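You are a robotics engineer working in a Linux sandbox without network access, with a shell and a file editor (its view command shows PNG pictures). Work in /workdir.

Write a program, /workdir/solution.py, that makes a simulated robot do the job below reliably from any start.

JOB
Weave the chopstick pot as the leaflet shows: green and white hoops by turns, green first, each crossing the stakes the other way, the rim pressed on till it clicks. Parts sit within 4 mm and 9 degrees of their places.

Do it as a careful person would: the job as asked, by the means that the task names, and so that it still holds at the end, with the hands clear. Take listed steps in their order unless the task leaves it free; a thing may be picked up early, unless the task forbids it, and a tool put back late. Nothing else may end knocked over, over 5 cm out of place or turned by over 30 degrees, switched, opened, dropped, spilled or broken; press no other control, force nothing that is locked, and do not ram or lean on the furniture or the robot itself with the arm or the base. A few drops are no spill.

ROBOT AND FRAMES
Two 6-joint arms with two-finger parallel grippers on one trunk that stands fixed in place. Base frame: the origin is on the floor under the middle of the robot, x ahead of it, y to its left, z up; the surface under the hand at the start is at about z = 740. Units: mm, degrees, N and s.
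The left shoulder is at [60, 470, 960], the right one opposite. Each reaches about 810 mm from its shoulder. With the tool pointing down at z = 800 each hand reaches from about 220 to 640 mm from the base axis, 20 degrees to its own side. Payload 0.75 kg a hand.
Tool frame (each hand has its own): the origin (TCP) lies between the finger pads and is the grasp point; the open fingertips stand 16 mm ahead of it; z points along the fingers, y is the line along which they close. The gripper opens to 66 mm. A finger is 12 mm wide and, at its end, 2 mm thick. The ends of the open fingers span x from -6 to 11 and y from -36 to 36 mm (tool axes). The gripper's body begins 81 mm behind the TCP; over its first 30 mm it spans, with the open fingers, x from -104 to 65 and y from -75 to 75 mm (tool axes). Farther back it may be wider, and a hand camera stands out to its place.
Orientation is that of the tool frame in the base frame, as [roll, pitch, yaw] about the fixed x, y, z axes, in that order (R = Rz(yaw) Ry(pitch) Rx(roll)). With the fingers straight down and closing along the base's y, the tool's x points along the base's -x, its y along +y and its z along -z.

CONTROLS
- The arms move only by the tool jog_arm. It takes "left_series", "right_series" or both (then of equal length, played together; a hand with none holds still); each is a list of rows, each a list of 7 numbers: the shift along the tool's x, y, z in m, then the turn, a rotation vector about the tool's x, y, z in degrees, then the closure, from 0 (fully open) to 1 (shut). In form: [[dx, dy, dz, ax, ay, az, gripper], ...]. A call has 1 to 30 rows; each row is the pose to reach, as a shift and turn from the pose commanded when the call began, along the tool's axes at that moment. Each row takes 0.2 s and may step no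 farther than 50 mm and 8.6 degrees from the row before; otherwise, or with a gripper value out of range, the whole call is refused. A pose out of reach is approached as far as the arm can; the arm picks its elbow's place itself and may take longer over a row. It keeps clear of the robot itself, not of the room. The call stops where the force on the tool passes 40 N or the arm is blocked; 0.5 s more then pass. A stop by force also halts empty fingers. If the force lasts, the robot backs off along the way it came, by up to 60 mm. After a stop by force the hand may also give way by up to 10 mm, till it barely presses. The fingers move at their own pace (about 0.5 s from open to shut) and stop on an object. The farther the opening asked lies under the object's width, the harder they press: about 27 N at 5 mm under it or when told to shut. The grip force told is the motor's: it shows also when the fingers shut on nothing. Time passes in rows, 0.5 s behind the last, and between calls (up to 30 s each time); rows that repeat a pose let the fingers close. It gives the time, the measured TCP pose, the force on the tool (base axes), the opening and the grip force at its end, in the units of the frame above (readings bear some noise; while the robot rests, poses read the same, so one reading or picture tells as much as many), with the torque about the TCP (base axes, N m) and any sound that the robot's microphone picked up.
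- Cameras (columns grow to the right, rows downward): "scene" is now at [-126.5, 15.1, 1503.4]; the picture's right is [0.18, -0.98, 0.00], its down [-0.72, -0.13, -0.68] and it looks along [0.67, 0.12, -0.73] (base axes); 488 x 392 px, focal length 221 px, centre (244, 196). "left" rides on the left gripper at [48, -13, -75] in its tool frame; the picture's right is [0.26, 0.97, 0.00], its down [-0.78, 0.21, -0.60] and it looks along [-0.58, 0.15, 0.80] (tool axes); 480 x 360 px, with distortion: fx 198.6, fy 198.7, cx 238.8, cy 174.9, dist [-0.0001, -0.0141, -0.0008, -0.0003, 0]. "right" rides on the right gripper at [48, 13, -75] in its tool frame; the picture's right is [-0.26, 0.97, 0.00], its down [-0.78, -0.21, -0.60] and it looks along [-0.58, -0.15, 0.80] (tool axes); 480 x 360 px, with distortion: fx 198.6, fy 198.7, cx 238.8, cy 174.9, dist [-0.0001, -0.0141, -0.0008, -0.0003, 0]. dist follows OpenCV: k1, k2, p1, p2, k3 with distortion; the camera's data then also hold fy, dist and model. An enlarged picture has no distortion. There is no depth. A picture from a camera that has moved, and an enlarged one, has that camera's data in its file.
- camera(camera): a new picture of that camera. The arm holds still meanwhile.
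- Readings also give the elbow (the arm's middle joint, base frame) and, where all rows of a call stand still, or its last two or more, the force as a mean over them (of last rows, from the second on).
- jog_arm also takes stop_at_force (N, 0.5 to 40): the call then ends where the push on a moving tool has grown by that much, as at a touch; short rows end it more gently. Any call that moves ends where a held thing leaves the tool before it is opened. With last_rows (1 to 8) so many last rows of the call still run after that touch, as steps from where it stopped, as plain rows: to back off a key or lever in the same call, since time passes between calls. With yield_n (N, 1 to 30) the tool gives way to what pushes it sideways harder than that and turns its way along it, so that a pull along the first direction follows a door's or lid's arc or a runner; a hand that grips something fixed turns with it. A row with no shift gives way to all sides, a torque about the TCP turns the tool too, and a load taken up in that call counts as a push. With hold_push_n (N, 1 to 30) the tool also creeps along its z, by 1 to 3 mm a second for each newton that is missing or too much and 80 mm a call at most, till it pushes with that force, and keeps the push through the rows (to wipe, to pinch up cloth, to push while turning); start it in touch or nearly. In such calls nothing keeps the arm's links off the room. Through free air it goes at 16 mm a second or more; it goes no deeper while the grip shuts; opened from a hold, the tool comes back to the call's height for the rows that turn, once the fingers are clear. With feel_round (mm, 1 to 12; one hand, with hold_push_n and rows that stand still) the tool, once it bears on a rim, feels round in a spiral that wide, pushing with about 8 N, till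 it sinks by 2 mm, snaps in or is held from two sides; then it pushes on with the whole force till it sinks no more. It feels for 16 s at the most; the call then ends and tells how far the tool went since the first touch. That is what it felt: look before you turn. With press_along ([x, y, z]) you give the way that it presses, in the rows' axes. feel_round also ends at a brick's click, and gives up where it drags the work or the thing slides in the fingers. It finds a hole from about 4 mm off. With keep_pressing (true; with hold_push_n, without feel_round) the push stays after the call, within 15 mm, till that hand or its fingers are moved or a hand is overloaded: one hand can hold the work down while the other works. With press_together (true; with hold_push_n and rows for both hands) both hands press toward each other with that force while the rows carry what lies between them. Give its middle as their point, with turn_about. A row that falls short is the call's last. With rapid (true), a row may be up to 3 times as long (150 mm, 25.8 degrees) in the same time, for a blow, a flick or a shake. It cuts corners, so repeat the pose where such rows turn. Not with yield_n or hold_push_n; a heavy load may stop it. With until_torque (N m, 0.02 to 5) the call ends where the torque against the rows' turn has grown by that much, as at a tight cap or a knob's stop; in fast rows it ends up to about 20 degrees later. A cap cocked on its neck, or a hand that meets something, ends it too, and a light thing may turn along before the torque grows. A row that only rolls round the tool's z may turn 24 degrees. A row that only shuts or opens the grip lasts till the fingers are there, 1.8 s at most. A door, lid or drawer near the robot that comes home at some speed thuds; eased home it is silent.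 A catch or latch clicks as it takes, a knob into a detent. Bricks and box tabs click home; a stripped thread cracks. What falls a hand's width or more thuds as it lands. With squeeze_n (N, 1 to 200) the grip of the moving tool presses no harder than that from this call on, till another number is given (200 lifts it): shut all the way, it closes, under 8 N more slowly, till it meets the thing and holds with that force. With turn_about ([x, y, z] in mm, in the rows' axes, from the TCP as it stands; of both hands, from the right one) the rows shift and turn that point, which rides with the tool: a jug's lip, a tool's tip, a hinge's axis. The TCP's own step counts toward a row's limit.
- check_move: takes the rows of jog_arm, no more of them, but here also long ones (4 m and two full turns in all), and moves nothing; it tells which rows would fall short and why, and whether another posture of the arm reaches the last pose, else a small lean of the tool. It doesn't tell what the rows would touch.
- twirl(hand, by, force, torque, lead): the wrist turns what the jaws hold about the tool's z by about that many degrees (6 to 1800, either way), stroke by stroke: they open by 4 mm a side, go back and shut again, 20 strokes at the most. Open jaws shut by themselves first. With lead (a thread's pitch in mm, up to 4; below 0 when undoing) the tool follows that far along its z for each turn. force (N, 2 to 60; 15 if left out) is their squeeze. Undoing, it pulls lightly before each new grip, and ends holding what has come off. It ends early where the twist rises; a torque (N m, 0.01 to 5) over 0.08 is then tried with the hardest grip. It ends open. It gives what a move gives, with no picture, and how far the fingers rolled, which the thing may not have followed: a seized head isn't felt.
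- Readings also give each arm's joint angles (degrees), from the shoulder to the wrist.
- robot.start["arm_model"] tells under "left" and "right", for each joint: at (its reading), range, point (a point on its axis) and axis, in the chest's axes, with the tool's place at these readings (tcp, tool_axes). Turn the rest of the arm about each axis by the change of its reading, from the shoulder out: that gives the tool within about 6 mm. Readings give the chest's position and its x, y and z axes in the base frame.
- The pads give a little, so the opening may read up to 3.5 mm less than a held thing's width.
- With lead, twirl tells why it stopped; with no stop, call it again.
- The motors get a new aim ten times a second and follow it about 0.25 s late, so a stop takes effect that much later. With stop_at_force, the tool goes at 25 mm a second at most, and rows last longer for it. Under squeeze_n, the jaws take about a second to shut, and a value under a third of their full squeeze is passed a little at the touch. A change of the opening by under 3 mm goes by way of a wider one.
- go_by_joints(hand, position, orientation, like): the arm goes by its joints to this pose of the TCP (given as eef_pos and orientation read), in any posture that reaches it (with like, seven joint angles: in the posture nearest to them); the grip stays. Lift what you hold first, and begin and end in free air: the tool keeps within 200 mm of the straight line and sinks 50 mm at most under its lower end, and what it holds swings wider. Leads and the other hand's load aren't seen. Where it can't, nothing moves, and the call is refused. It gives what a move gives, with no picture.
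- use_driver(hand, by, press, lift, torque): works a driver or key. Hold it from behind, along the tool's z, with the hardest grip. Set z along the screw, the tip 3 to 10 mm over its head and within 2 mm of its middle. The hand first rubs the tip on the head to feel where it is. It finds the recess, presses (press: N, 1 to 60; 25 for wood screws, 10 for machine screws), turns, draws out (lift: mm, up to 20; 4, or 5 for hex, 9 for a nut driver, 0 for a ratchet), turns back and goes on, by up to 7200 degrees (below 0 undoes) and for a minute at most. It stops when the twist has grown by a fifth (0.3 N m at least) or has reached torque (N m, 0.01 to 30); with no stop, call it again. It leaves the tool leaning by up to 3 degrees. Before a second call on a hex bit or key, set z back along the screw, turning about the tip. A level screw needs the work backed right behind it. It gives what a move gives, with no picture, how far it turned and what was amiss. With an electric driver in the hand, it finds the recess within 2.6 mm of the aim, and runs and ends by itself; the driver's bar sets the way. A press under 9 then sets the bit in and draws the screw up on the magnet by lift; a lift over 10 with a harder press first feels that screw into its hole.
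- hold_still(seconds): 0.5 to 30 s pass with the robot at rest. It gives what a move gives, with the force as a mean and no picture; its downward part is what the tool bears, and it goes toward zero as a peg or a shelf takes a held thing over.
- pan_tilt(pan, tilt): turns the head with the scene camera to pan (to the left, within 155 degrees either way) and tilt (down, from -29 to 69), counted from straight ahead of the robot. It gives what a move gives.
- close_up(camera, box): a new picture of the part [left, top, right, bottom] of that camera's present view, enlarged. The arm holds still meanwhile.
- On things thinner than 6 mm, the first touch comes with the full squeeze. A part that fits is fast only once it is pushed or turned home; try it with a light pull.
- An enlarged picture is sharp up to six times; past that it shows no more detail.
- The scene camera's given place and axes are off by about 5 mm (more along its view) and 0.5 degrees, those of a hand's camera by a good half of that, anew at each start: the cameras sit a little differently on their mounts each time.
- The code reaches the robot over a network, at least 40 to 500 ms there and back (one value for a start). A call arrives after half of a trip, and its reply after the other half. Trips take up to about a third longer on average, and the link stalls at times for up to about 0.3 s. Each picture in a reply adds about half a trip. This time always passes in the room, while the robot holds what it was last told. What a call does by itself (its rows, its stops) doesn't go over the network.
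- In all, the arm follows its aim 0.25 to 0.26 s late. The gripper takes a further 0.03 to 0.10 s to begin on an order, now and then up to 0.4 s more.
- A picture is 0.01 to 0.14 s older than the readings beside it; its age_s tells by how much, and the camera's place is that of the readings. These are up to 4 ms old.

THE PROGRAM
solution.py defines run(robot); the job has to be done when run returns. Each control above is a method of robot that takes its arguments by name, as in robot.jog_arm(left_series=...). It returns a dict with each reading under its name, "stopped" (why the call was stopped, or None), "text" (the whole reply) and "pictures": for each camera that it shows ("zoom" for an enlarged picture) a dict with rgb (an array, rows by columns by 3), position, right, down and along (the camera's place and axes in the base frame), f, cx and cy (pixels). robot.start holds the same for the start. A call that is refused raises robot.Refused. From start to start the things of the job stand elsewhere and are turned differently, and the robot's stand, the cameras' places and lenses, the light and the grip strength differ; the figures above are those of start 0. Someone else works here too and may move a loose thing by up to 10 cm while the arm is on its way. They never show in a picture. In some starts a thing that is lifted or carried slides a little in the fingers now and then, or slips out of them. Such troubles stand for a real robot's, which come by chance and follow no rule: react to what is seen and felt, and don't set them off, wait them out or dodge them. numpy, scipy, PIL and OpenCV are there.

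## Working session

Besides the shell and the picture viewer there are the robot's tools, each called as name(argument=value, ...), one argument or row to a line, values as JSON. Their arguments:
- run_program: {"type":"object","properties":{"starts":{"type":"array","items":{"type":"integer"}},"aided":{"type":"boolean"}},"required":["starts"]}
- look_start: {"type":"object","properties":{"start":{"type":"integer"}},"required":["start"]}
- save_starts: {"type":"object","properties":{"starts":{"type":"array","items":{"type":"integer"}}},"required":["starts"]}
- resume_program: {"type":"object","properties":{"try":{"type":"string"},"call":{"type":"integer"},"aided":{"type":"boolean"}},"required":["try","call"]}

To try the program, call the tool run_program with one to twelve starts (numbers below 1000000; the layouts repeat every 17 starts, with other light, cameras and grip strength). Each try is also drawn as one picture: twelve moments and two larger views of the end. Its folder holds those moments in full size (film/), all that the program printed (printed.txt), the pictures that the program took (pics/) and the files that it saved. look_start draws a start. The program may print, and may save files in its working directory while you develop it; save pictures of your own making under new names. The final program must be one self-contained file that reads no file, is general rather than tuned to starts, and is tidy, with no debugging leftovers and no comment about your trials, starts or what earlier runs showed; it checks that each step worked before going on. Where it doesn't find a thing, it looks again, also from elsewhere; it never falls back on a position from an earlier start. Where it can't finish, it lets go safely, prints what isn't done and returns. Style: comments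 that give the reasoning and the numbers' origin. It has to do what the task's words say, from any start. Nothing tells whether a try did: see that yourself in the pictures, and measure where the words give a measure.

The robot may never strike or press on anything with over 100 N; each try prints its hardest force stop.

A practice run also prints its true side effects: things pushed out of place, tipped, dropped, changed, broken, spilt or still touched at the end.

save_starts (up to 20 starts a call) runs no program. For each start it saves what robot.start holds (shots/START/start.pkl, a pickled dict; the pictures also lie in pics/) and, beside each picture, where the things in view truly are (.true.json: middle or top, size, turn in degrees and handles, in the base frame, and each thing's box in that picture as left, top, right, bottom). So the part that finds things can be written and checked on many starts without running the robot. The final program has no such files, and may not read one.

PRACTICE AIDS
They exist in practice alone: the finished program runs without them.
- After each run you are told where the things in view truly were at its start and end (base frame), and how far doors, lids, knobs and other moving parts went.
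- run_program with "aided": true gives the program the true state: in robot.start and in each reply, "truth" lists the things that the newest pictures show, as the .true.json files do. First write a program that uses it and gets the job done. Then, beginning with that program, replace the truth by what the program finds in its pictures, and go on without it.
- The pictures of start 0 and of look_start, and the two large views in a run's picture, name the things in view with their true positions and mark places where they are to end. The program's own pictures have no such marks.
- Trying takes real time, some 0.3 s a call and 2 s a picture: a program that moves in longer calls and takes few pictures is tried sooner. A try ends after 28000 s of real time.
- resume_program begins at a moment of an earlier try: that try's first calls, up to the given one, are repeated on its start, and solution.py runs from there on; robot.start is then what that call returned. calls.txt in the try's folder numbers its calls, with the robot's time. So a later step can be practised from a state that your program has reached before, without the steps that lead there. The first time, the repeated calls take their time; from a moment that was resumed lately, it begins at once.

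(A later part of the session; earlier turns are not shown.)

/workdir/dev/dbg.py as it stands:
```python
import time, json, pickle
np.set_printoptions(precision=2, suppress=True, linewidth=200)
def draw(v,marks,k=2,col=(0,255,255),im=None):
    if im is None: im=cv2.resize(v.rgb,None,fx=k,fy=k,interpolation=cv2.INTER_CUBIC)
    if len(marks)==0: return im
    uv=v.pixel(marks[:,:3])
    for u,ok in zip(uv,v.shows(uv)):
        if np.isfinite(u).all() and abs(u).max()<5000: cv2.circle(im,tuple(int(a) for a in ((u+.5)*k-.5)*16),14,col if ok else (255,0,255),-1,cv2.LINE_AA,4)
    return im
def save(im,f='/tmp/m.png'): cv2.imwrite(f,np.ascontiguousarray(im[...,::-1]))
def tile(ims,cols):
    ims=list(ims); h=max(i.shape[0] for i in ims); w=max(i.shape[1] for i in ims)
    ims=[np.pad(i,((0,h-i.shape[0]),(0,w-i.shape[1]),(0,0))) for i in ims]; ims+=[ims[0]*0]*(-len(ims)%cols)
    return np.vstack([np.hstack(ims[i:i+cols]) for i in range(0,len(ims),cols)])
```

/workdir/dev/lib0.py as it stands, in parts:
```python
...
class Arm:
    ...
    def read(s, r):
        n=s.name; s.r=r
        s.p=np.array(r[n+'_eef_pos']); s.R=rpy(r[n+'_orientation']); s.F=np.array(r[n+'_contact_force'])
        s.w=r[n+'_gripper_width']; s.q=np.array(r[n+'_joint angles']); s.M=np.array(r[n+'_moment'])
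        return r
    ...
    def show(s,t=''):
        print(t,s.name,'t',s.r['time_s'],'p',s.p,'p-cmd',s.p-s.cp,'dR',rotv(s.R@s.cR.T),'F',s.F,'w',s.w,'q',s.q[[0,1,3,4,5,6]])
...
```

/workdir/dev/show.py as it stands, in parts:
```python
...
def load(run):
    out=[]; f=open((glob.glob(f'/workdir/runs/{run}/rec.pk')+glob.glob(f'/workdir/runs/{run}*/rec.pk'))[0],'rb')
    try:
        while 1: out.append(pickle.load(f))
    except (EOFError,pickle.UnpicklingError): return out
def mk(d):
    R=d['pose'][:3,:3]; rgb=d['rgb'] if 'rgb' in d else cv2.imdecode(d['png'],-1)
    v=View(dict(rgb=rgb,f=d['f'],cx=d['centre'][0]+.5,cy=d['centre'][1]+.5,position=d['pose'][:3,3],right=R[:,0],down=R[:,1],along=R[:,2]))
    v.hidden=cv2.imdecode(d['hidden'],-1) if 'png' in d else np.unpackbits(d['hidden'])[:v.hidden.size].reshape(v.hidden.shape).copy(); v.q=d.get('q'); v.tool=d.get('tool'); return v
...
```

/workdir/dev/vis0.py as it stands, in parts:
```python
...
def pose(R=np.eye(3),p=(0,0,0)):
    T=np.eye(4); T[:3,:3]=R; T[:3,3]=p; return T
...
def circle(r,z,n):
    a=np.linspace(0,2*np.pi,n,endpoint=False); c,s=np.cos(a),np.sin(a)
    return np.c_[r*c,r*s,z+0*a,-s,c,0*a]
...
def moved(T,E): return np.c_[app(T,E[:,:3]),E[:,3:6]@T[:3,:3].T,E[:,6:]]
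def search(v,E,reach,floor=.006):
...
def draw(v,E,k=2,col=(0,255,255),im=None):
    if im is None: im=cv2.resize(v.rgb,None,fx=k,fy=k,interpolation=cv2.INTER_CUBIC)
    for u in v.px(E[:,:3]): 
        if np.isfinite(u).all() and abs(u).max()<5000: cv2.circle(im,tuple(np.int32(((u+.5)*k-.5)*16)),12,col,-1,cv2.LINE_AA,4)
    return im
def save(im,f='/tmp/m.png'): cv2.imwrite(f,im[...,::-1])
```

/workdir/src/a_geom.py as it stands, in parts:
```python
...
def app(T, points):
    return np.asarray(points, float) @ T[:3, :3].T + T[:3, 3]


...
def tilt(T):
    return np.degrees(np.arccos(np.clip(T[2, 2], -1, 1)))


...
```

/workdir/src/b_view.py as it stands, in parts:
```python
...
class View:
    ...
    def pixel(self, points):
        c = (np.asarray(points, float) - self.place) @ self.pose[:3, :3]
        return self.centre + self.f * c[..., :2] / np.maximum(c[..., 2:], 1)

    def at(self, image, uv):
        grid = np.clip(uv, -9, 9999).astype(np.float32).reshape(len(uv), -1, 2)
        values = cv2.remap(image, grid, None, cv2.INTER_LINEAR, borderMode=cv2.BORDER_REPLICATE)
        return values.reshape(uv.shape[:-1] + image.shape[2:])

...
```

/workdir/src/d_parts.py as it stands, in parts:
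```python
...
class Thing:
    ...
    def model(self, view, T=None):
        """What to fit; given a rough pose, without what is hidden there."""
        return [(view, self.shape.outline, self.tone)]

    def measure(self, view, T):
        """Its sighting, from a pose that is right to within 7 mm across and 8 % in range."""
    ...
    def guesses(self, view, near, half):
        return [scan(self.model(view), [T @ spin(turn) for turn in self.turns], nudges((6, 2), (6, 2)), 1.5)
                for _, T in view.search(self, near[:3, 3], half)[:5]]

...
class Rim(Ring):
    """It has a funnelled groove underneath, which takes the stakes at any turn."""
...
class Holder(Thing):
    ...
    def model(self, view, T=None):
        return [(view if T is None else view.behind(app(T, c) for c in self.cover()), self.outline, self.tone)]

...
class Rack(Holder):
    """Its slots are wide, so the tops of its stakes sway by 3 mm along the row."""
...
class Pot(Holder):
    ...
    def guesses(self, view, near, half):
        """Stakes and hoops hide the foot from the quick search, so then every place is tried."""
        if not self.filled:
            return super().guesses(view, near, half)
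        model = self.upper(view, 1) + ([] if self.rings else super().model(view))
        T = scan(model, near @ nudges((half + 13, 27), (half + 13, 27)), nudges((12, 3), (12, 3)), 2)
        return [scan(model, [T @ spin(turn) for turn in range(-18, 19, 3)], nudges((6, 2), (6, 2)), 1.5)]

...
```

run_program(
  starts=[100,101,103,107,112,131],
)

```text
start 100: the program ran to its end; ended at 1383 s after 821 calls; force stops 0; side effects: none; picture: runs/033_start100/film.png
truly, at the start (base frame, mm): wooden pot foot middle [409.0, 137.0, 753.0], turned 170.0 degrees; bamboo stake middle [221.0, 259.0, 821.0], turned -90.0 degrees; bamboo stake middle [222.0, 235.0, 821.0], turned -90.0 degrees; bamboo stake middle [222.0, 203.0, 821.0], turned -90.0 degrees; bamboo stake middle [222.0, 179.0, 821.0], turned -90.0 degrees; strap hoop middle [221.0, 336.0, 747.0], turned -89.0 degrees; strap hoop middle [235.0, -32.0, 747.0], turned 42.0 degrees; strap hoop middle [231.0, 455.0, 747.0], turned 47.0 degrees; strap hoop middle [295.0, -306.0, 747.0], turned -21.0 degrees; strap hoop middle [362.0, 338.0, 747.0], turned 66.0 degrees; strap hoop middle [368.0, -85.0, 747.0], turned -17.0 degrees; strap hoop middle [364.0, 508.0, 747.0], turned 14.0 degrees; strap hoop middle [456.0, -247.0, 747.0], turned -62.0 degrees; pot rim middle [497.0, -49.0, 747.0], turned -88.0 degrees; stake holder middle [222.0, 163.0, 755.0], turned -90.0 degrees; long strap middle [390.0, -391.0, 753.0], turned -89.0 degrees
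truly, at the end (base frame, mm): wooden pot foot middle [403.0, 142.0, 753.0], turned 174.0 degrees; bamboo stake middle [427.0, 112.0, 819.0], turned -51.0 degrees; bamboo stake middle [441.0, 138.0, 819.0], turned 174.0 degrees; bamboo stake middle [399.0, 104.0, 819.0], turned -96.0 degrees; bamboo stake middle [432.0, 166.0, 819.0], turned -141.0 degrees; bamboo stake middle [407.0, 179.0, 819.0], turned -96.0 degrees; bamboo stake middle [366.0, 146.0, 819.0], turned 174.0 degrees; bamboo stake middle [379.0, 171.0, 819.0], turned 129.0 degrees; strap hoop middle [403.0, 140.0, 863.0], turned -51.0 degrees; strap hoop middle [404.0, 140.0, 788.0], turned 85.0 degrees; strap hoop middle [403.0, 140.0, 833.0], turned 129.0 degrees; strap hoop middle [404.0, 140.0, 848.0], turned 84.0 degrees; strap hoop middle [405.0, 141.0, 803.0], turned 39.0 degrees; strap hoop middle [405.0, 141.0, 818.0], turned -6.0 degrees; strap hoop middle [403.0, 142.0, 773.0], turned 39.0 degrees; strap hoop middle [404.0, 141.0, 878.0], turned -8.0 degrees
Trying again: the white hoop is not seen in the fingers.
Trying again: the white hoop cannot be brought over its place.
Trying again: the rim has not clicked.
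The pot is woven, and its rim has clicked.
calls 821 time 1382.8

start 101: the program ran to its end; ended at 1178 s after 585 calls; force stops 0; side effects: none; picture: runs/033_start101/film.png
truly, at the start (base frame, mm): wooden pot foot middle [489.0, 231.0, 753.0], turned -8.0 degrees; bamboo stake middle [295.0, 353.0, 821.0], turned -104.0 degrees; bamboo stake middle [290.0, 330.0, 821.0], turned -104.0 degrees; bamboo stake middle [282.0, 299.0, 821.0], turned -104.0 degrees; bamboo stake middle [276.0, 275.0, 821.0], turned -104.0 degrees; bamboo stake middle [269.0, 245.0, 821.0], turned -104.0 degrees; bamboo stake middle [263.0, 221.0, 821.0], turned -104.0 degrees; bamboo stake middle [256.0, 194.0, 821.0], turned -104.0 degrees; bamboo stake middle [249.0, 163.0, 821.0], turned -104.0 degrees; strap hoop middle [401.0, 348.0, 747.0], turned -179.0 degrees; strap hoop middle [290.0, 11.0, 747.0], turned -96.0 degrees; strap hoop middle [301.0, 482.0, 747.0], turned -39.0 degrees; strap hoop middle [345.0, -153.0, 747.0], turned -27.0 degrees; strap hoop middle [554.0, 391.0, 747.0], turned 177.0 degrees; strap hoop middle [462.0, 86.0, 747.0], turned -9.0 degrees; strap hoop middle [428.0, 546.0, 747.0], turned 175.0 degrees
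truly, at the end (base frame, mm): wooden pot foot middle [486.0, 232.0, 753.0], turned -6.0 degrees; bamboo stake middle [524.0, 229.0, 819.0], turned 174.0 degrees; bamboo stake middle [510.0, 203.0, 819.0], turned -51.0 degrees; bamboo stake middle [482.0, 195.0, 819.0], turned -96.0 degrees; bamboo stake middle [515.0, 256.0, 819.0], turned -141.0 degrees; bamboo stake middle [457.0, 208.0, 819.0], turned -141.0 degrees; bamboo stake middle [490.0, 270.0, 819.0], turned -96.0 degrees; bamboo stake middle [448.0, 236.0, 819.0], turned 174.0 degrees; bamboo stake middle [462.0, 262.0, 819.0], turned 129.0 degrees; strap hoop middle [484.0, 234.0, 863.0], turned 130.0 degrees; strap hoop middle [485.0, 232.0, 788.0], turned -96.0 degrees; strap hoop middle [486.0, 232.0, 773.0], turned -52.0 degrees; strap hoop middle [484.0, 233.0, 848.0], turned -5.0 degrees; strap hoop middle [485.0, 234.0, 803.0], turned -142.0 degrees; strap hoop middle [485.0, 234.0, 818.0], turned -6.0 degrees; strap hoop middle [485.0, 233.0, 833.0], turned -140.0 degrees
The pot is woven, and its rim has clicked.
calls 585 time 1177.7

start 103: the program ran to its end; ended at 716 s after 369 calls; force stops 0; side effects: none; picture: runs/033_start103/film.png
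truly, at the start (base frame, mm): wooden pot foot middle [438.0, 22.0, 753.0], turned 45.0 degrees; bamboo stake middle [294.0, 195.0, 821.0], turned -89.0 degrees; bamboo stake middle [294.0, 171.0, 821.0], turned -89.0 degrees; bamboo stake middle [295.0, 139.0, 821.0], turned -89.0 degrees; bamboo stake middle [295.0, 115.0, 821.0], turned -89.0 degrees; bamboo stake middle [296.0, 83.0, 821.0], turned -89.0 degrees; bamboo stake middle [296.0, 59.0, 821.0], turned -89.0 degrees; bamboo stake middle [296.0, 31.0, 821.0], turned -89.0 degrees; bamboo stake middle [297.0, -1.0, 821.0], turned -89.0 degrees; strap hoop middle [338.0, 317.0, 747.0], turned -114.0 degrees; strap hoop middle [331.0, -155.0, 747.0], turned 81.0 degrees; strap hoop middle [368.0, 491.0, 747.0], turned -136.0 degrees; strap hoop middle [424.0, -289.0, 747.0], turned -63.0 degrees; strap hoop middle [615.0, 86.0, 747.0], turned 129.0 degrees; strap hoop middle [458.0, -152.0, 747.0], turned -7.0 degrees; strap hoop middle [495.0, 397.0, 747.0], turned 2.0 degrees
truly, at the end (base frame, mm): wooden pot foot middle [438.0, 22.0, 753.0], turned 45.0 degrees; bamboo stake middle [294.0, 195.0, 821.0], turned -89.0 degrees; bamboo stake middle [294.0, 171.0, 821.0], turned -89.0 degrees; bamboo stake middle [295.0, 139.0, 821.0], turned -89.0 degrees; bamboo stake middle [295.0, 115.0, 821.0], turned -89.0 degrees; bamboo stake middle [296.0, 83.0, 821.0], turned -89.0 degrees; bamboo stake middle [296.0, 59.0, 821.0], turned -89.0 degrees; bamboo stake middle [296.0, 31.0, 821.0], turned -89.0 degrees; bamboo stake middle [297.0, -1.0, 821.0], turned -89.0 degrees; strap hoop middle [338.0, 317.0, 747.0], turned -114.0 degrees; strap hoop middle [331.0, -155.0, 747.0], turned 81.0 degrees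; strap hoop middle [368.0, 491.0, 747.0], turned -136.0 degrees; strap hoop middle [424.0, -289.0, 747.0], turned -63.0 degrees; strap hoop middle [615.0, 86.0, 747.0], turned 129.0 degrees; strap hoop middle [458.0, -152.0, 747.0], turned -7.0 degrees; strap hoop middle [495.0, 397.0, 747.0], turned 2.0 degrees
Trying again: found no rim.
Trying again: found no rim.
Trying again: found no rim.
Trying again: found no rim.
Trying again: found no rim.
Trying again: found no rim.
Trying again: found no rim.
Trying again: found no rim.
Not done: 8 stakes and 8 hoops are missing, and the rim is not pressed on.
calls 369 time 716.2

start 107: the program ran to its end; ended at 1538 s after 821 calls; force stops 0; side effects: none; picture: runs/033_start107/film.png
truly, at the start (base frame, mm): wooden pot foot middle [582.0, 120.0, 753.0], turned -68.0 degrees; bamboo stake middle [445.0, 201.0, 821.0], turned -92.0 degrees; bamboo stake middle [444.0, 176.0, 821.0], turned -92.0 degrees; bamboo stake middle [443.0, 145.0, 821.0], turned -92.0 degrees; bamboo stake middle [442.0, 120.0, 821.0], turned -92.0 degrees; bamboo stake middle [441.0, 89.0, 821.0], turned -92.0 degrees; bamboo stake middle [441.0, 64.0, 821.0], turned -92.0 degrees; bamboo stake middle [440.0, 36.0, 821.0], turned -92.0 degrees; bamboo stake middle [439.0, 5.0, 821.0], turned -92.0 degrees; strap hoop middle [354.0, 283.0, 747.0], turned -88.0 degrees; strap hoop middle [320.0, 0.0, 747.0], turned -63.0 degrees; strap hoop middle [327.0, 408.0, 747.0], turned 79.0 degrees; strap hoop middle [335.0, -292.0, 747.0], turned 54.0 degrees; strap hoop middle [532.0, 367.0, 747.0], turned 155.0 degrees; strap hoop middle [446.0, -115.0, 747.0], turned -14.0 degrees; strap hoop middle [493.0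, 499.0, 747.0], turned -46.0 degrees
truly, at the end (base frame, mm): wooden pot foot middle [533.0, 360.0, 753.0], turned -65.0 degrees; bamboo stake middle [569.0, 347.0, 819.0], turned -20.0 degrees; bamboo stake middle [567.0, 376.0, 819.0], turned -154.0 degrees; bamboo stake middle [549.0, 325.0, 819.0], turned -65.0 degrees; bamboo stake middle [546.0, 395.0, 819.0], turned -110.0 degrees; bamboo stake middle [520.0, 324.0, 819.0], turned -110.0 degrees; bamboo stake middle [517.0, 394.0, 819.0], turned -65.0 degrees; bamboo stake middle [499.0, 343.0, 819.0], turned -155.0 degrees; bamboo stake middle [497.0, 372.0, 819.0], turned 160.0 degrees; strap hoop middle [532.0, 360.0, 803.0], turned -64.0 degrees; strap hoop middle [532.0, 360.0, 788.0], turned -20.0 degrees; strap hoop middle [533.0, 360.0, 863.0], turned 26.0 degrees; strap hoop middle [533.0, 360.0, 848.0], turned 160.0 degrees; strap hoop middle [532.0, 360.0, 833.0], turned -64.0 degrees; strap hoop middle [533.0, 360.0, 818.0], turned 70.0 degrees; strap hoop middle [533.0, 359.0, 773.0], turned -66.0 degrees
Trying again: the white hoop is not where it was.
Trying again: the fingers missed the white hoop.
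Trying again: the rim is not where it was.
The pot is woven, and its rim has clicked.
calls 821 time 1538.0

start 112: the program ran to its end; ended at 1404 s after 651 calls; force stops 0; side effects: none; picture: runs/033_start112/film.png
truly, at the start (base frame, mm): wooden pot foot middle [509.0, 175.0, 753.0], turned 104.0 degrees; bamboo stake middle [364.0, 235.0, 821.0], turned -108.0 degrees; bamboo stake middle [357.0, 212.0, 821.0], turned -108.0 degrees; bamboo stake middle [347.0, 182.0, 821.0], turned -108.0 degrees; bamboo stake middle [339.0, 158.0, 821.0], turned -108.0 degrees; bamboo stake middle [329.0, 129.0, 821.0], turned -108.0 degrees; bamboo stake middle [322.0, 105.0, 821.0], turned -108.0 degrees; bamboo stake middle [313.0, 79.0, 821.0], turned -108.0 degrees; bamboo stake middle [303.0, 49.0, 821.0], turned -108.0 degrees; strap hoop middle [274.0, 349.0, 747.0], turned -52.0 degrees; strap hoop middle [308.0, -131.0, 747.0], turned -96.0 degrees; strap hoop middle [311.0, 475.0, 747.0], turned 88.0 degrees; strap hoop middle [305.0, -277.0, 747.0], turned 119.0 degrees; strap hoop middle [460.0, 355.0, 747.0], turned -120.0 degrees; strap hoop middle [439.0, -70.0, 747.0], turned 0.0 degrees; strap hoop middle [498.0, 488.0, 747.0], turned -144.0 degrees
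truly, at the end (base frame, mm): wooden pot foot middle [467.0, 193.0, 753.0], turned 105.0 degrees; bamboo stake middle [499.0, 174.0, 819.0], turned 150.0 degrees; bamboo stake middle [477.0, 156.0, 819.0], turned -74.0 degrees; bamboo stake middle [504.0, 203.0, 819.0], turned -165.0 degrees; bamboo stake middle [448.0, 160.0, 819.0], turned -120.0 degrees; bamboo stake middle [486.0, 226.0, 819.0], turned -120.0 degrees; bamboo stake middle [430.0, 183.0, 819.0], turned -165.0 degrees; bamboo stake middle [457.0, 230.0, 819.0], turned -75.0 degrees; bamboo stake middle [434.0, 212.0, 819.0], turned 150.0 degrees; strap hoop middle [466.0, 193.0, 803.0], turned -75.0 degrees; strap hoop middle [468.0, 191.0, 788.0], turned -119.0 degrees; strap hoop middle [465.0, 194.0, 863.0], turned 105.0 degrees; strap hoop middle [465.0, 194.0, 848.0], turned 60.0 degrees; strap hoop middle [465.0, 194.0, 833.0], turned -165.0 degrees; strap hoop middle [467.0, 192.0, 818.0], turned -28.0 degrees; strap hoop middle [467.0, 192.0, 773.0], turned -166.0 degrees
The pot is woven, and its rim has clicked.
calls 651 time 1403.8

start 131: the program ran to its end; ended at 1233 s after 709 calls; force stops 0; side effects: none; picture: runs/033_start131/film.png
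truly, at the start (base frame, mm): wooden pot foot middle [547.0, 52.0, 753.0], turned 10.0 degrees; bamboo stake middle [299.0, 158.0, 821.0], turned -63.0 degrees; bamboo stake middle [310.0, 136.0, 821.0], turned -63.0 degrees; bamboo stake middle [325.0, 108.0, 821.0], turned -63.0 degrees; bamboo stake middle [336.0, 86.0, 821.0], turned -63.0 degrees; bamboo stake middle [351.0, 58.0, 821.0], turned -63.0 degrees; bamboo stake middle [362.0, 37.0, 821.0], turned -63.0 degrees; bamboo stake middle [375.0, 12.0, 821.0], turned -63.0 degrees; bamboo stake middle [389.0, -16.0, 821.0], turned -63.0 degrees; strap hoop middle [355.0, 327.0, 747.0], turned -116.0 degrees; strap hoop middle [329.0, -119.0, 747.0], turned -53.0 degrees; strap hoop middle [341.0, 476.0, 747.0], turned -171.0 degrees; strap hoop middle [351.0, -283.0, 747.0], turned -115.0 degrees; strap hoop middle [563.0, 213.0, 747.0], turned 78.0 degrees; strap hoop middle [485.0, -81.0, 747.0], turned -4.0 degrees; strap hoop middle [509.0, 460.0, 747.0], turned -48.0 degrees
truly, at the end (base frame, mm): wooden pot foot middle [443.0, 172.0, 753.0], turned 14.0 degrees; bamboo stake middle [476.0, 153.0, 819.0], turned 149.0 degrees; bamboo stake middle [452.0, 135.0, 819.0], turned -76.0 degrees; bamboo stake middle [480.0, 182.0, 819.0], turned -165.0 degrees; bamboo stake middle [424.0, 140.0, 819.0], turned -121.0 degrees; bamboo stake middle [463.0, 205.0, 819.0], turned -121.0 degrees; bamboo stake middle [406.0, 163.0, 819.0], turned -166.0 degrees; bamboo stake middle [434.0, 209.0, 819.0], turned -76.0 degrees; bamboo stake middle [410.0, 192.0, 819.0], turned 149.0 degrees; strap hoop middle [444.0, 172.0, 803.0], turned -166.0 degrees; strap hoop middle [442.0, 173.0, 788.0], turned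 -31.0 degrees; strap hoop middle [443.0, 172.0, 833.0], turned -166.0 degrees; strap hoop middle [444.0, 172.0, 878.0], turned -30.0 degrees; strap hoop middle [443.0, 173.0, 863.0], turned 14.0 degrees; strap hoop middle [444.0, 173.0, 818.0], turned 150.0 degrees; strap hoop middle [443.0, 172.0, 773.0], turned -75.0 degrees
The pot is woven, and its rim has clicked.
calls 709 time 1233.4
```

```bash
cd /workdir; python3 dev/show.py 033_start103 '"pose" in d and t=="over" and c>30' 4 1; cp /tmp/m.png /tmp/m3.png; for s in 100 107; do echo == $s; sed -n '/ weave 8 /,$p' runs/033_start$s/log.txt | grep -v " trim \| move \|rise" | cut -c1-150 | head -70; done
```

```text
153
== 100
 693  1171 weave 8 rim 690 [-48.56  38.03  68.13   2.53  72.12 -13.4 ] side [ 4.22 36.95  5.26]
 695  1176     see left foot [407.69 149.96 765.86  -0.41   0.07  37.92] moved [-0.63  0.44 -0.94  0.22 -0.03  0.25] 0.55 [ 1.98 -0.35  0.54 -2.54 -0.
 697  1179     held rim [ 0.18  0.04 -0.04 -0.21 -0.45 -0.32] 0.87 12.4
 704  1190      poised [1.66 0.1 ] 14.78
 706  1193      poised [-0.52  0.14] 16.02
 706  1193    poised [ 0.31 -0.82 16.   -1.48 -1.02 -0.16]
 707  1195    down [-1.54  1.33 -5.15  0.57  0.49 -0.23] [-9.1 10.4 -1.4]
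 708  1195     held rim [ 0.04 -0.11  0.09 -0.15  0.39  0.13] 0.85 12.4
 708  1195    seen [-1.34  1.4  -4.94  0.44  0.86 -0.04] -5.54 -4.33
 708  1195    deep [-1.34  1.4  -4.94  0.44  0.86 -0.04] [-9.1 10.4 -1.4]
 710  1199 --- step
 712  1201   rim [-0.1   2.52 -2.   -0.12 -0.64  3.55] 0.92
 716  1208   press 10 0 [ 1.18 -0.44  1.89 -0.05  0.15  0.17] [ 5.  -3.7 15.5] 
 718  1210   rim [ 0.05 -0.03  0.3  -0.35 -0.48 -0.16] 0.84
 722  1218   press 10 12 [1.29 0.54 2.43 0.03 0.04 0.01] [ 0.3 -0.1 12.7] 
 724  1220   rim [-0.53  0.38 -0.06 -0.43 -0.57  0.45] 0.93
 728  1228   press 10 -12 [ 1.51 -0.3   2.39 -0.03 -0.05  0.07] [ 8.  -7.3 17.8] 
 730  1230   rim [-0.25 -0.34  0.19  0.08 -0.37  0.  ] 0.89
 734  1237   press 16 0 [-0.29 -0.36  2.7   0.05  0.15 -0.01] [ 2.  -1.4 18.1] 
 736  1239   rim [ 0.05  0.32 -0.23 -0.22 -0.47 -4.77] 0.86
 740  1247   press 16 12 [ 1.33  0.    2.62  0.13 -0.05  0.02] [10.1 -9.7 20.5] 
 742  1249   rim [-0.34  0.49  0.04 -0.44 -0.61 -0.04] 0.91
 747  1258   press 16 -12 [ 0.55 -0.55  2.3  -0.13  0.25  0.14] [-4.3  5.3 12.3] 
 749  1260   rim [-0.28 -0.44  0.26  0.25 -0.33 -4.  ] 0.86
 753  1268   press 22 0 [ 0.82  0.3   2.9  -0.05  0.15 -0.08] [ 8.5 -8.2 24. ] 
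 755  1270   rim [-0.15  0.28 -0.15 -0.38 -0.36  4.08] 0.86
 759  1278   press 22 12 [ 0.29 -0.21  2.7  -0.07 -0.15  0.03] [ 0.1  0.1 22. ] 
 761  1280   rim [ 0.04  0.44 -0.14 -0.21 -0.72  0.15] 0.97
 765  1287   press 22 -12 [ 0.19  0.37  2.86 -0.03  0.05 -0.12] [ 8.3 -8.5 25.7] 
 767  1289   rim [-0.12 -0.67  0.28  0.23 -0.38 -4.  ] 0.86
 767  1289 lift rim [-40.22  36.98  72.11   2.99  70.86  -8.5 ] [  3. -38.   4.]
 769  1292   rim [ 0.33  0.7  -0.71 -0.   -0.27 -4.66] 0.86
 771  1296   at [ 0.84  0.23  0.53 -0.11  0.28  0.11]
 774  1300     held rim [-0.19  1.6  -0.02 -0.72  0.39 -3.15] 0.89 11.4
 774  1300 TROUBLE the rim has not clicked
 774  1300 --- step
 776  1304 --- step
 776  1304 lay down [360.   355.   754.     0.     0.    43.37]
 779  1313   down [-0.63  0.27 -1.62  0.15 -0.28  0.08] [-0.7 -0.4  9.6]
 782  1316     see left rim [361.33 355.29 754.25  -0.04   0.    43.06] moved [ 0.33  0.29  2.29 -0.31 -0.12 -0.31] 0.98 [ 2.03  0.45 -0.09 -2.97 -0.2
 782  1316 --- step
 782  1316   options [np.float64(1.0)]
 782  1316 take rim left False lean 0.0 [-29.41  31.65 118.48   2.92  29.74  19.13]
 784  1321     see left rim [359.46 353.95 754.35   0.02  -0.04  42.71] moved [-1.34 -1.27  0.75 -0.06 -0.22 -0.23] 0.95 [ 2.07  0.37  0.19 -3.14 -0.3
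 786  1323     see left rim [361.3  352.86 754.2    0.04  -0.09  42.95] moved [-0.09 -0.12 -0.76  0.15  0.02  0.24] 0.9 [ 2.07  0.43 -0.13 -3.12 -0.21
 788  1327   at [-0.73  0.22 -0.42 -0.01 -0.28  0.15]
 791  1330     held rim [-1.08  1.17 -0.59 -0.21 -0.39  0.58] 0.83 12.5
 791  1330 --- step
 791  1330 weave 8 rim 360 [-48.87  36.7   70.58   2.49  72.54   5.31] side [ 3.44 36.92  4.17]
 793  1336     see left foot [403.81 151.33 765.69  -0.5   -0.21  37.9 ] moved [-0.27  1.39 -1.01 -0.4  -0.58  0.25] 0.52 [ 2.05 -0.6   0.85 -2.82  0.
 795  1338     held rim [ 0.02  0.19  0.17 -0.28 -0.04  0.01] 0.91 12.5
 802  1350      poised [-0.11 -0.62] 16.99
 802  1350    poised [-0.24 -1.81 16.96 -2.02 -0.26  0.09]
 803  1352    down [-0.47 -0.05 -2.81  0.19 -0.12  0.1 ] [-3.7  3.3  1.4]
 804  1352     held rim [ 0.17  0.1  -0.08  0.    0.16 -0.13] 0.91 12.5
 804  1352    seen [-0.43  0.02 -2.86  0.24  0.1  -0.08] -3.02 -2.7
 804  1352    deep [-0.43  0.02 -2.86  0.24  0.1  -0.08] [-3.7  3.3  1.4]
 806  1356 --- step
 808  1358   rim [-0.62 -1.1   1.76 -0.06 -0.12 -4.08] 0.91
 812  1365   !! left None ['heard: snap'] {'heard': 'snap'}
 812  1365   press 10 0 [ 0.16 -0.33  3.06 -0.03  0.   -0.08] [ 11.7 -11.9  17.7] snap
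 814  1367   rim [ 0.2   0.13 -1.03 -0.07 -0.07 -0.16] 0.87
== 107
 757  1424 weave 8 rim 480 [-16.66  50.32  47.86  -0.71  96.09  17.22] side [ 5.4  36.98  5.81]
 760  1434     see left foot [540.39 355.63 765.71  -1.49  -0.6   30.58] moved [ 0.55 -2.44 -1.42 -0.89 -0.64  2.66] 0.51 [-1.64 -0.3   0.14  3.57 -0.
 762  1438     held rim [-0.06 -0.22 -0.21  0.38 -2.79  3.7 ] 0.87 12.7
 768  1448      poised [ 0.77 -2.68] 15.24
 771  1453      poised [-2.13  1.52] 14.53
 776  1462      poised [ 0.22 -0.35] 14.88
 776  1462    poised [-1.85  0.03 14.82 -0.45  1.48 -0.01]
 777  1465    down [-2.17 -0.49  4.52 -0.26  0.73 -0.08] [ 0.2  0.2 11.5]
 778  1465     held rim [-0.16  0.44  2.99 -3.98 -1.71 -1.  ] 0.91 12.7
 778  1465    seen [-2.5  -0.1   7.44 -4.28 -0.99 -0.97] 4.65 10.31
 781  1470     see left foot [535.29 355.96 765.39  -1.17  -0.88  29.42] moved [ 1.33 -3.16  0.31 -0.06 -1.43 -0.55] 0.58 [-1.58 -0.08  0.13  3.26 -0.
 783  1473     held rim [-0.09  0.06 -0.22  0.3  -0.9  -0.14] 0.91 12.4
 788  1481      poised [-0.66 -1.02] 17.28
 790  1484      poised [-0.49  0.53] 15.11
 790  1484    poised [-0.73 -0.51 15.08 -0.44  1.85  0.06]
 791  1486    down [ 0.35 -0.69  0.27 -0.14  0.31  0.1 ] [-9.9  2.2  2.7]
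 792  1486     held rim [-1.06  0.12  0.09 -0.85 -9.46 -1.35] 0.9 12.4
 792  1486    seen [-0.68 -0.57  0.53 -0.95 -9.13 -1.25] -5.33 6.74
 795  1491     see left foot [534.18 355.94 766.02   0.05  -0.06  25.39] moved [-2.37  5.49  1.89  3.3   0.8  -1.18] 0.6 [-1.2  -0.05  0.49  1.72 -1.3
 797  1495     held rim [ 0.14 -0.17 -1.68  1.44 -0.11 -0.35] 0.87 12.7
 802  1502      poised [-0.38  0.2 ] 15.1
 802  1502    poised [-0.64 -0.36 15.1  -0.69  1.52  0.01]
 803  1505    down [ 0.13  0.11 -3.22  0.05 -0.31 -0.02] [-6.1  1.8  1.3]
 804  1505     held rim [0.05 0.07 0.14 0.02 0.14 0.18] 0.81 12.7
 804  1505    seen [ 0.23 -0.04 -3.38  0.1  -0.18  0.12] -3.51 -3.24
 804  1505    deep [ 0.23 -0.04 -3.38  0.1  -0.18  0.12] [-6.1  1.8  1.3]
 806  1509 --- step
 808  1511   rim [ 0.45 -0.45  0.29 -0.3  -0.33 -0.  ] 0.95
 812  1520   !! left None ['heard: snap'] {'heard': 'snap'}
 812  1520   press 10 0 [ 1.27  0.29  3.98 -0.1   0.36  0.15] [-0.5  0.  11.9] snap
 814  1522   rim [-0.08  0.19 -1.4  -0.39 -0.17  4.  ] 0.96
```

View /tmp/m3.png

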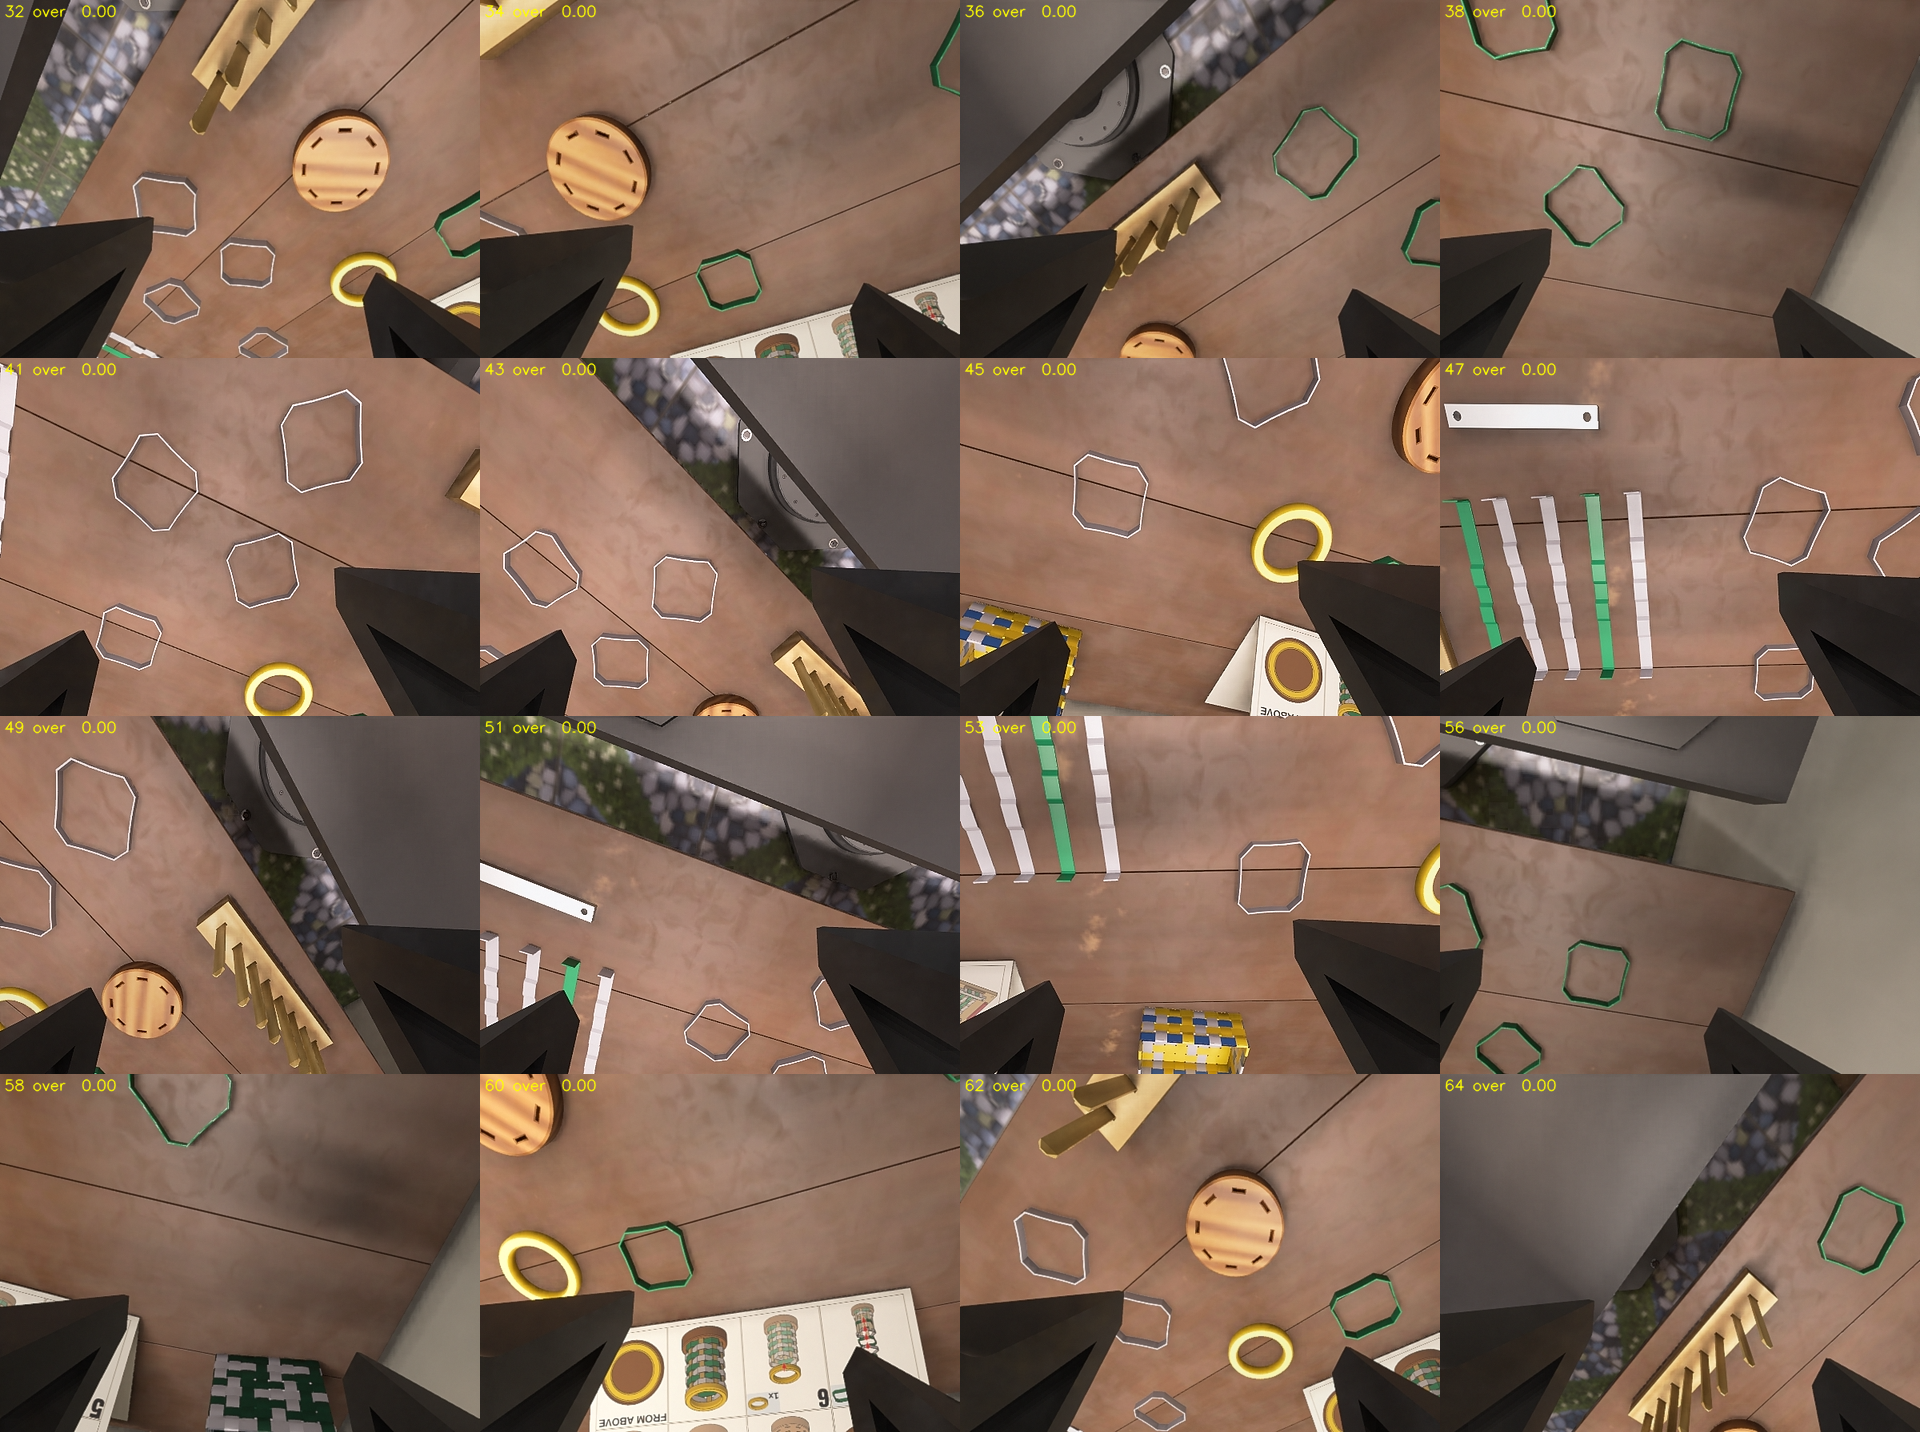

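```bash
cd /workdir; cat > /tmp/r103.py <<'EOF'
import sys,time
sys.argv=sys.argv[:1]
exec(open('/workdir/dev/show.py').read())
R=[d for d in load('033_start103') if d['tag']=='over' and d['call'] in (32,41,45,60,62)]
pickle.dump(R,open('/tmp/r103.pk','wb'))
for d in R:
    v=mk(d)
    for rise in (.8,.6,.4):
        t=Rim(); t.rise=rise
        S=v.search(t,d['spot'][:3,3],230)
        print(d['call'],rise,[(round(float(s),2),T[:2,3].round()) for s,T in S[:5]])
    for T in t.guesses(v,d['spot'],230):
        s=t.measure(v,T); print('    ',s.pose[:3,3].round(),round(s.share,2),round(s.shown,2),round(tilt(s.pose),1))
        if s.share>.6:
            for r in (19,33,35,38,41,43,58): print('       r',r,np.median(v.at(v.rgb,v.pixel(app(s.pose,circle(r,0,20)))),0))
EOF
python3 /tmp/r103.py | sed 's/np.float64//g; s/array//g'; cat /tmp/rimfind.py
```

```text
32 0.8 [(0.53, ([590., -40.]))]
32 0.6 [(0.55, ([590., -40.]))]
32 0.4 [(0.58, ([590., -40.]))]
     [599. -46. 756.] 0.97 0.57 0.4
       r 19 [120.5  87.   56.5]
       r 33 [137. 108.  65.]
       r 35 [232.5 220.  149. ]
       r 38 [242.  242.  182.5]
       r 41 [244. 242. 174.]
       r 43 [215.  193.5 114.5]
       r 58 [144.5 105.   81.5]
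41 0.8 [(0.54, ([598., -65.]))]
41 0.6 [(0.6, ([598., -65.]))]
41 0.4 [(0.65, ([598., -65.]))]
     [605. -63. 763.] 0.98 0.86 2.2
       r 19 [142.5 106.5  85.5]
       r 33 [218.  185.   94.5]
       r 35 [255. 253. 182.]
       r 38 [253. 252. 194.]
       r 41 [255.  252.5 183. ]
       r 43 [229.5 199.5  91. ]
       r 58 [164.  120.5  94. ]
45 0.8 [(0.68, ([600., -68.]))]
45 0.6 [(0.73, ([600., -65.]))]
45 0.4 [(0.77, ([600., -65.]))]
     [606. -61. 763.] 0.98 0.81 2.8
       r 19 [135.5  99.   79. ]
       r 33 [210.5 176.   85.5]
       r 35 [253. 246. 170.]
       r 38 [248. 244. 178.]
       r 41 [252.5 247.  172.5]
       r 43 [211.5 178.   68.5]
       r 58 [151.5 112.   91. ]
60 0.8 [(0.54, ([592., -40.]))]
60 0.6 [(0.56, ([592., -40.]))]
60 0.4 [(0.58, ([592., -40.])), (0.44, ([612., 100.]))]
     [601. -51. 753.] 0.97 0.7 2.6
       r 19 [146.5 106.5  81.5]
       r 33 [191. 157.  79.]
       r 35 [254. 251. 188.]
       r 38 [255.  254.5 195. ]
       r 41 [255.  254.  178.5]
       r 43 [234.5 209.5  95.5]
       r 58 [143.  104.   78.5]
     [617.  97. 752.] 0.24 1.0 0.2
62 0.8 [(0.77, ([590., -40.]))]
62 0.6 [(0.83, ([590., -40.]))]
62 0.4 [(0.89, ([590., -40.])), (0.41, ([610., 100.]))]
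     [597. -46. 757.] 0.98 1.0 1.6
       r 19 [131.5  96.5  72.5]
       r 33 [203.5 171.5  85.5]
       r 35 [248.5 240.5 171.5]
       r 38 [244.  244.  182.5]
       r 41 [248. 244. 170.]
       r 43 [229.  205.5 105. ]
       r 58 [150.  107.5  82.5]
     [627.  92. 737.] 0.28 1.0 0.6
exec(open('/workdir/dev/show.py').read().split("if __name__")[0])
from multiprocessing import Pool
cv2.setNumThreads(1)
RIMS=pickle.load(open('/workdir/dev/rims.pkl','rb')); RIMS[11]=np.array([645,-50.])
def expose(v,target):
    if not target: return v
    lin=(v.rgb/255.)**2.2; med=np.percentile(lin[...,0][v.hidden==0],45); lin=lin*np.clip((target/255)**2.2/med,1,6)
    lin=lin+.45*np.maximum(lin.max(-1,keepdims=True)-.85,0)
    R=v.pose[:3,:3]
    w=View(dict(rgb=np.uint8(255*np.clip(lin,0,1)**(1/2.2)),f=v.f,cx=v.centre[0]+.5,cy=v.centre[1]+.5,position=v.pose[:3,3],right=R[:,0],down=R[:,1],along=R[:,2]))
    w.hidden=v.hidden; w.tool=v.tool; return w
def one(run):
    s=int(run.split('start')[1])%17; out=[]
    ds=[d for d in load(run) if d['tag']=='over' and 'spot' in d][:9]
    for target in (0,185):
        row=[]
        for d in ds:
            v=expose(mk(d),target); P=np.r_[RIMS[s],754]
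            vis=v.shows(v.pixel(circle(40,0,12)+P)).mean()>.7 and abs(P-d['spot'][:3,3])[:2].max()<210
            f=Rim().find(v,d['spot'],230)
            good=[x for x in f if norm(x.pose[:2,3]-RIMS[s])<60]
            if good: row.append('%.2f'%good[0].share)
            elif vis: row.append('MISS')
            row+=['FALSE(%d,%d:%.2f)'%(*x.pose[:2,3],x.share) for x in f if norm(x.pose[:2,3]-RIMS[s])>=60]
        out.append(' '.join(row))
    if ds: print(run,len(ds),' || '.join(out),flush=True)
if __name__=='__main__':
    runs=[f.split('/')[1] for f in sorted(glob.glob('runs/*/rec.pk'))]
    with Pool(2) as p: p.map(one,runs)
```

```bash
cd /workdir; sed -n '1,/TROUBLE/p' runs/033_start103/log.txt | grep "see \|TROUBLE\|step\|waists\|pair" | cut -c1-130
```

```text
   0     0 --- step
   8    16     see right white hoop [ 333.94 -148.05  754.38   -0.02    0.08   82.66] moved [ 0.64 -3.7   1.1   0.95  1.44 -0.27] 
  10    21     see right white hoop [ 342.48 -155.2   753.63    0.18   -0.92   79.07] moved [ 0.86 -1.84 -1.61 -0.5  -0.99 -0.14] 
  13    30     see right white hoop [ 335.99 -157.56  753.8    -0.16    0.28   79.15] moved [-1.36  1.04 -0.75  0.23  1.25  0.06] 
  15    34     see right white hoop [ 336.97 -156.69  754.53    0.46    0.34   79.43] moved [ 0.72  0.05  0.85  0.66 -0.3   0.06] 
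  23    54     see left foot [433.48  24.15 765.99  -0.03   0.01  43.26] moved [ 4.95  0.61  5.87 -1.98  1.71  1.23] 0.88 [-0.    
  25    59     see left foot [440.44  28.29 765.97  -0.12  -0.23  46.91] moved [ 2.11 -1.21  0.02 -0.37 -0.44  0.11] 0.87 [ 0.28  
  28    67     see left foot [438.99  28.46 766.17  -0.26   0.25  46.96] moved [-0.87  0.6   0.27 -0.02  0.53 -0.08] 0.88 [ 0.21  
  30    72     see left foot [438.78  28.72 766.2    0.09   0.13  47.09] moved [ 0.79  0.32  0.1   0.3  -0.22  0.04] 0.86 [ 0.09  
  32    75   pair [ 338.19 -151.98] [0.66 5.57]
  32    75   pair [ 462.89 -139.82] [ 0.76 -6.78]
  32    75 waists [-0.05  0.2 ] 2 2
  32    75 --- step
  34    78     see left foot [441.11  29.05 765.88  -0.11  -0.18   2.06] moved False 0.79 [ 0.04  0.31 -0.14  2.34  2.17 -3.57]
  34    78     see left rack [600.83 -44.34 768.67  -0.59  -0.17  87.14] moved False 0.8 [ 0.04  0.27 -0.14  2.33  2.14 -3.55]
  34    78     see left green hoop [619.54  99.98 753.87  -1.42   1.06  40.97] moved False 0.74 [ 0.03  0.28 -0.17  2.43  2.15 -3.
  36    84     see left green hoop [329.9  323.98 751.27  -2.56  -4.39  66.6 ] moved False 0.85 [ 0.09  0.14  0.31  2.    2.11 -2.
  36    84     see left green hoop [498.53 412.53 741.59   1.42  -7.75   2.58] moved False 0.92 [ 0.06  0.55 -0.71  2.34  2.42 -3.
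  38    88     see left green hoop [362.   500.62 755.71  -2.29   3.08  46.9 ] moved False 0.92 [-0.01  0.31 -0.37  2.64  2.1  -4.
  41    96     see right white hoop [ 470.47 -152.67  754.95    0.82   -2.88   81.28] moved False 0.78 [-0.08  0.76  0.51 -0.94 -2
  41    96     see right white hoop [ 429.98 -281.92  753.59   -6.47   -3.02   26.76] moved False 1.0 [-0.7  -0.44  1.36  0.27 -2.
  41    96     see right white hoop [ 351.05 -151.73  751.15    7.99   -1.05   77.37] moved False 0.87 [ 0.36  0.5   0.53 -1.76 -2
  41    96     see right white hoop [ 599.42 -262.58  750.27   -4.03   -4.96   46.41] moved False 0.73 [-0.67  0.36  0.96  0.2  -1
  72   153 TROUBLE found no rim
```

```bash
cd /workdir; cat > /tmp/r103.py <<'EOF'
import sys,time
sys.argv=sys.argv[:1]
exec(open('/workdir/dev/show.py').read())
d=[d for d in load('033_start103') if d['tag']=='over' and d['call']==34][0]
v=mk(d); t=Rack(range(8)); ims=[]
for T in t.guesses(v,d['spot'],230):
    s=t.measure(v,T); print(T[:2,3],s.pose[:3,3].round(),round(s.share,2),round(s.shown,2),round(tilt(s.pose),1))
    im=cv2.resize(v.rgb,None,fx=2,fy=2,interpolation=cv2.INTER_CUBIC)
    for vv,mo,_ in t.model(v,s.pose): draw(vv,moved(s.pose,mo(s.pose,vv)),2,im=im)
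    ims.append(im)
print(v.search(t,d['spot'][:3,3],230))
save(tile(ims,2))
EOF
python3 /tmp/r103.py | sed 's/np.float64//g; s/array//g'
```

```text
[515.51  -1.94] [517.  -0. 772.] 0.32 0.64 0.5
[388.08 -10.47] [392. -16. 752.] 0.51 0.46 0.4
[604.5 -43.5] [601. -44. 769.] 0.8 0.38 0.6
[(np.float32(0.5489138), ([[ -0.98,  -0.17,   0.  , 512.5 ],
       [  0.17,  -0.98,   0.  ,  -7.5 ],
       [  0.  ,   0.  ,   1.  , 770.  ],
       [  0.  ,   0.  ,   0.  ,   1.  ]])), (np.float32(0.3426106), ([[  0.77,  -0.64,   0.  , 395.  ],
       [  0.64,   0.77,   0.  , -12.5 ],
       [  0.  ,   0.  ,   1.  , 770.  ],
       [  0.  ,   0.  ,   0.  ,   1.  ]])), (np.float32(0.32626542), ([[  0. ,  -1. ,   0. , 602.5],
       [  1. ,   0. ,   0. , -37.5],
       [  0. ,   0. ,   1. , 770. ],
       [  0. ,   0. ,   0. ,   1. ]]))]
```

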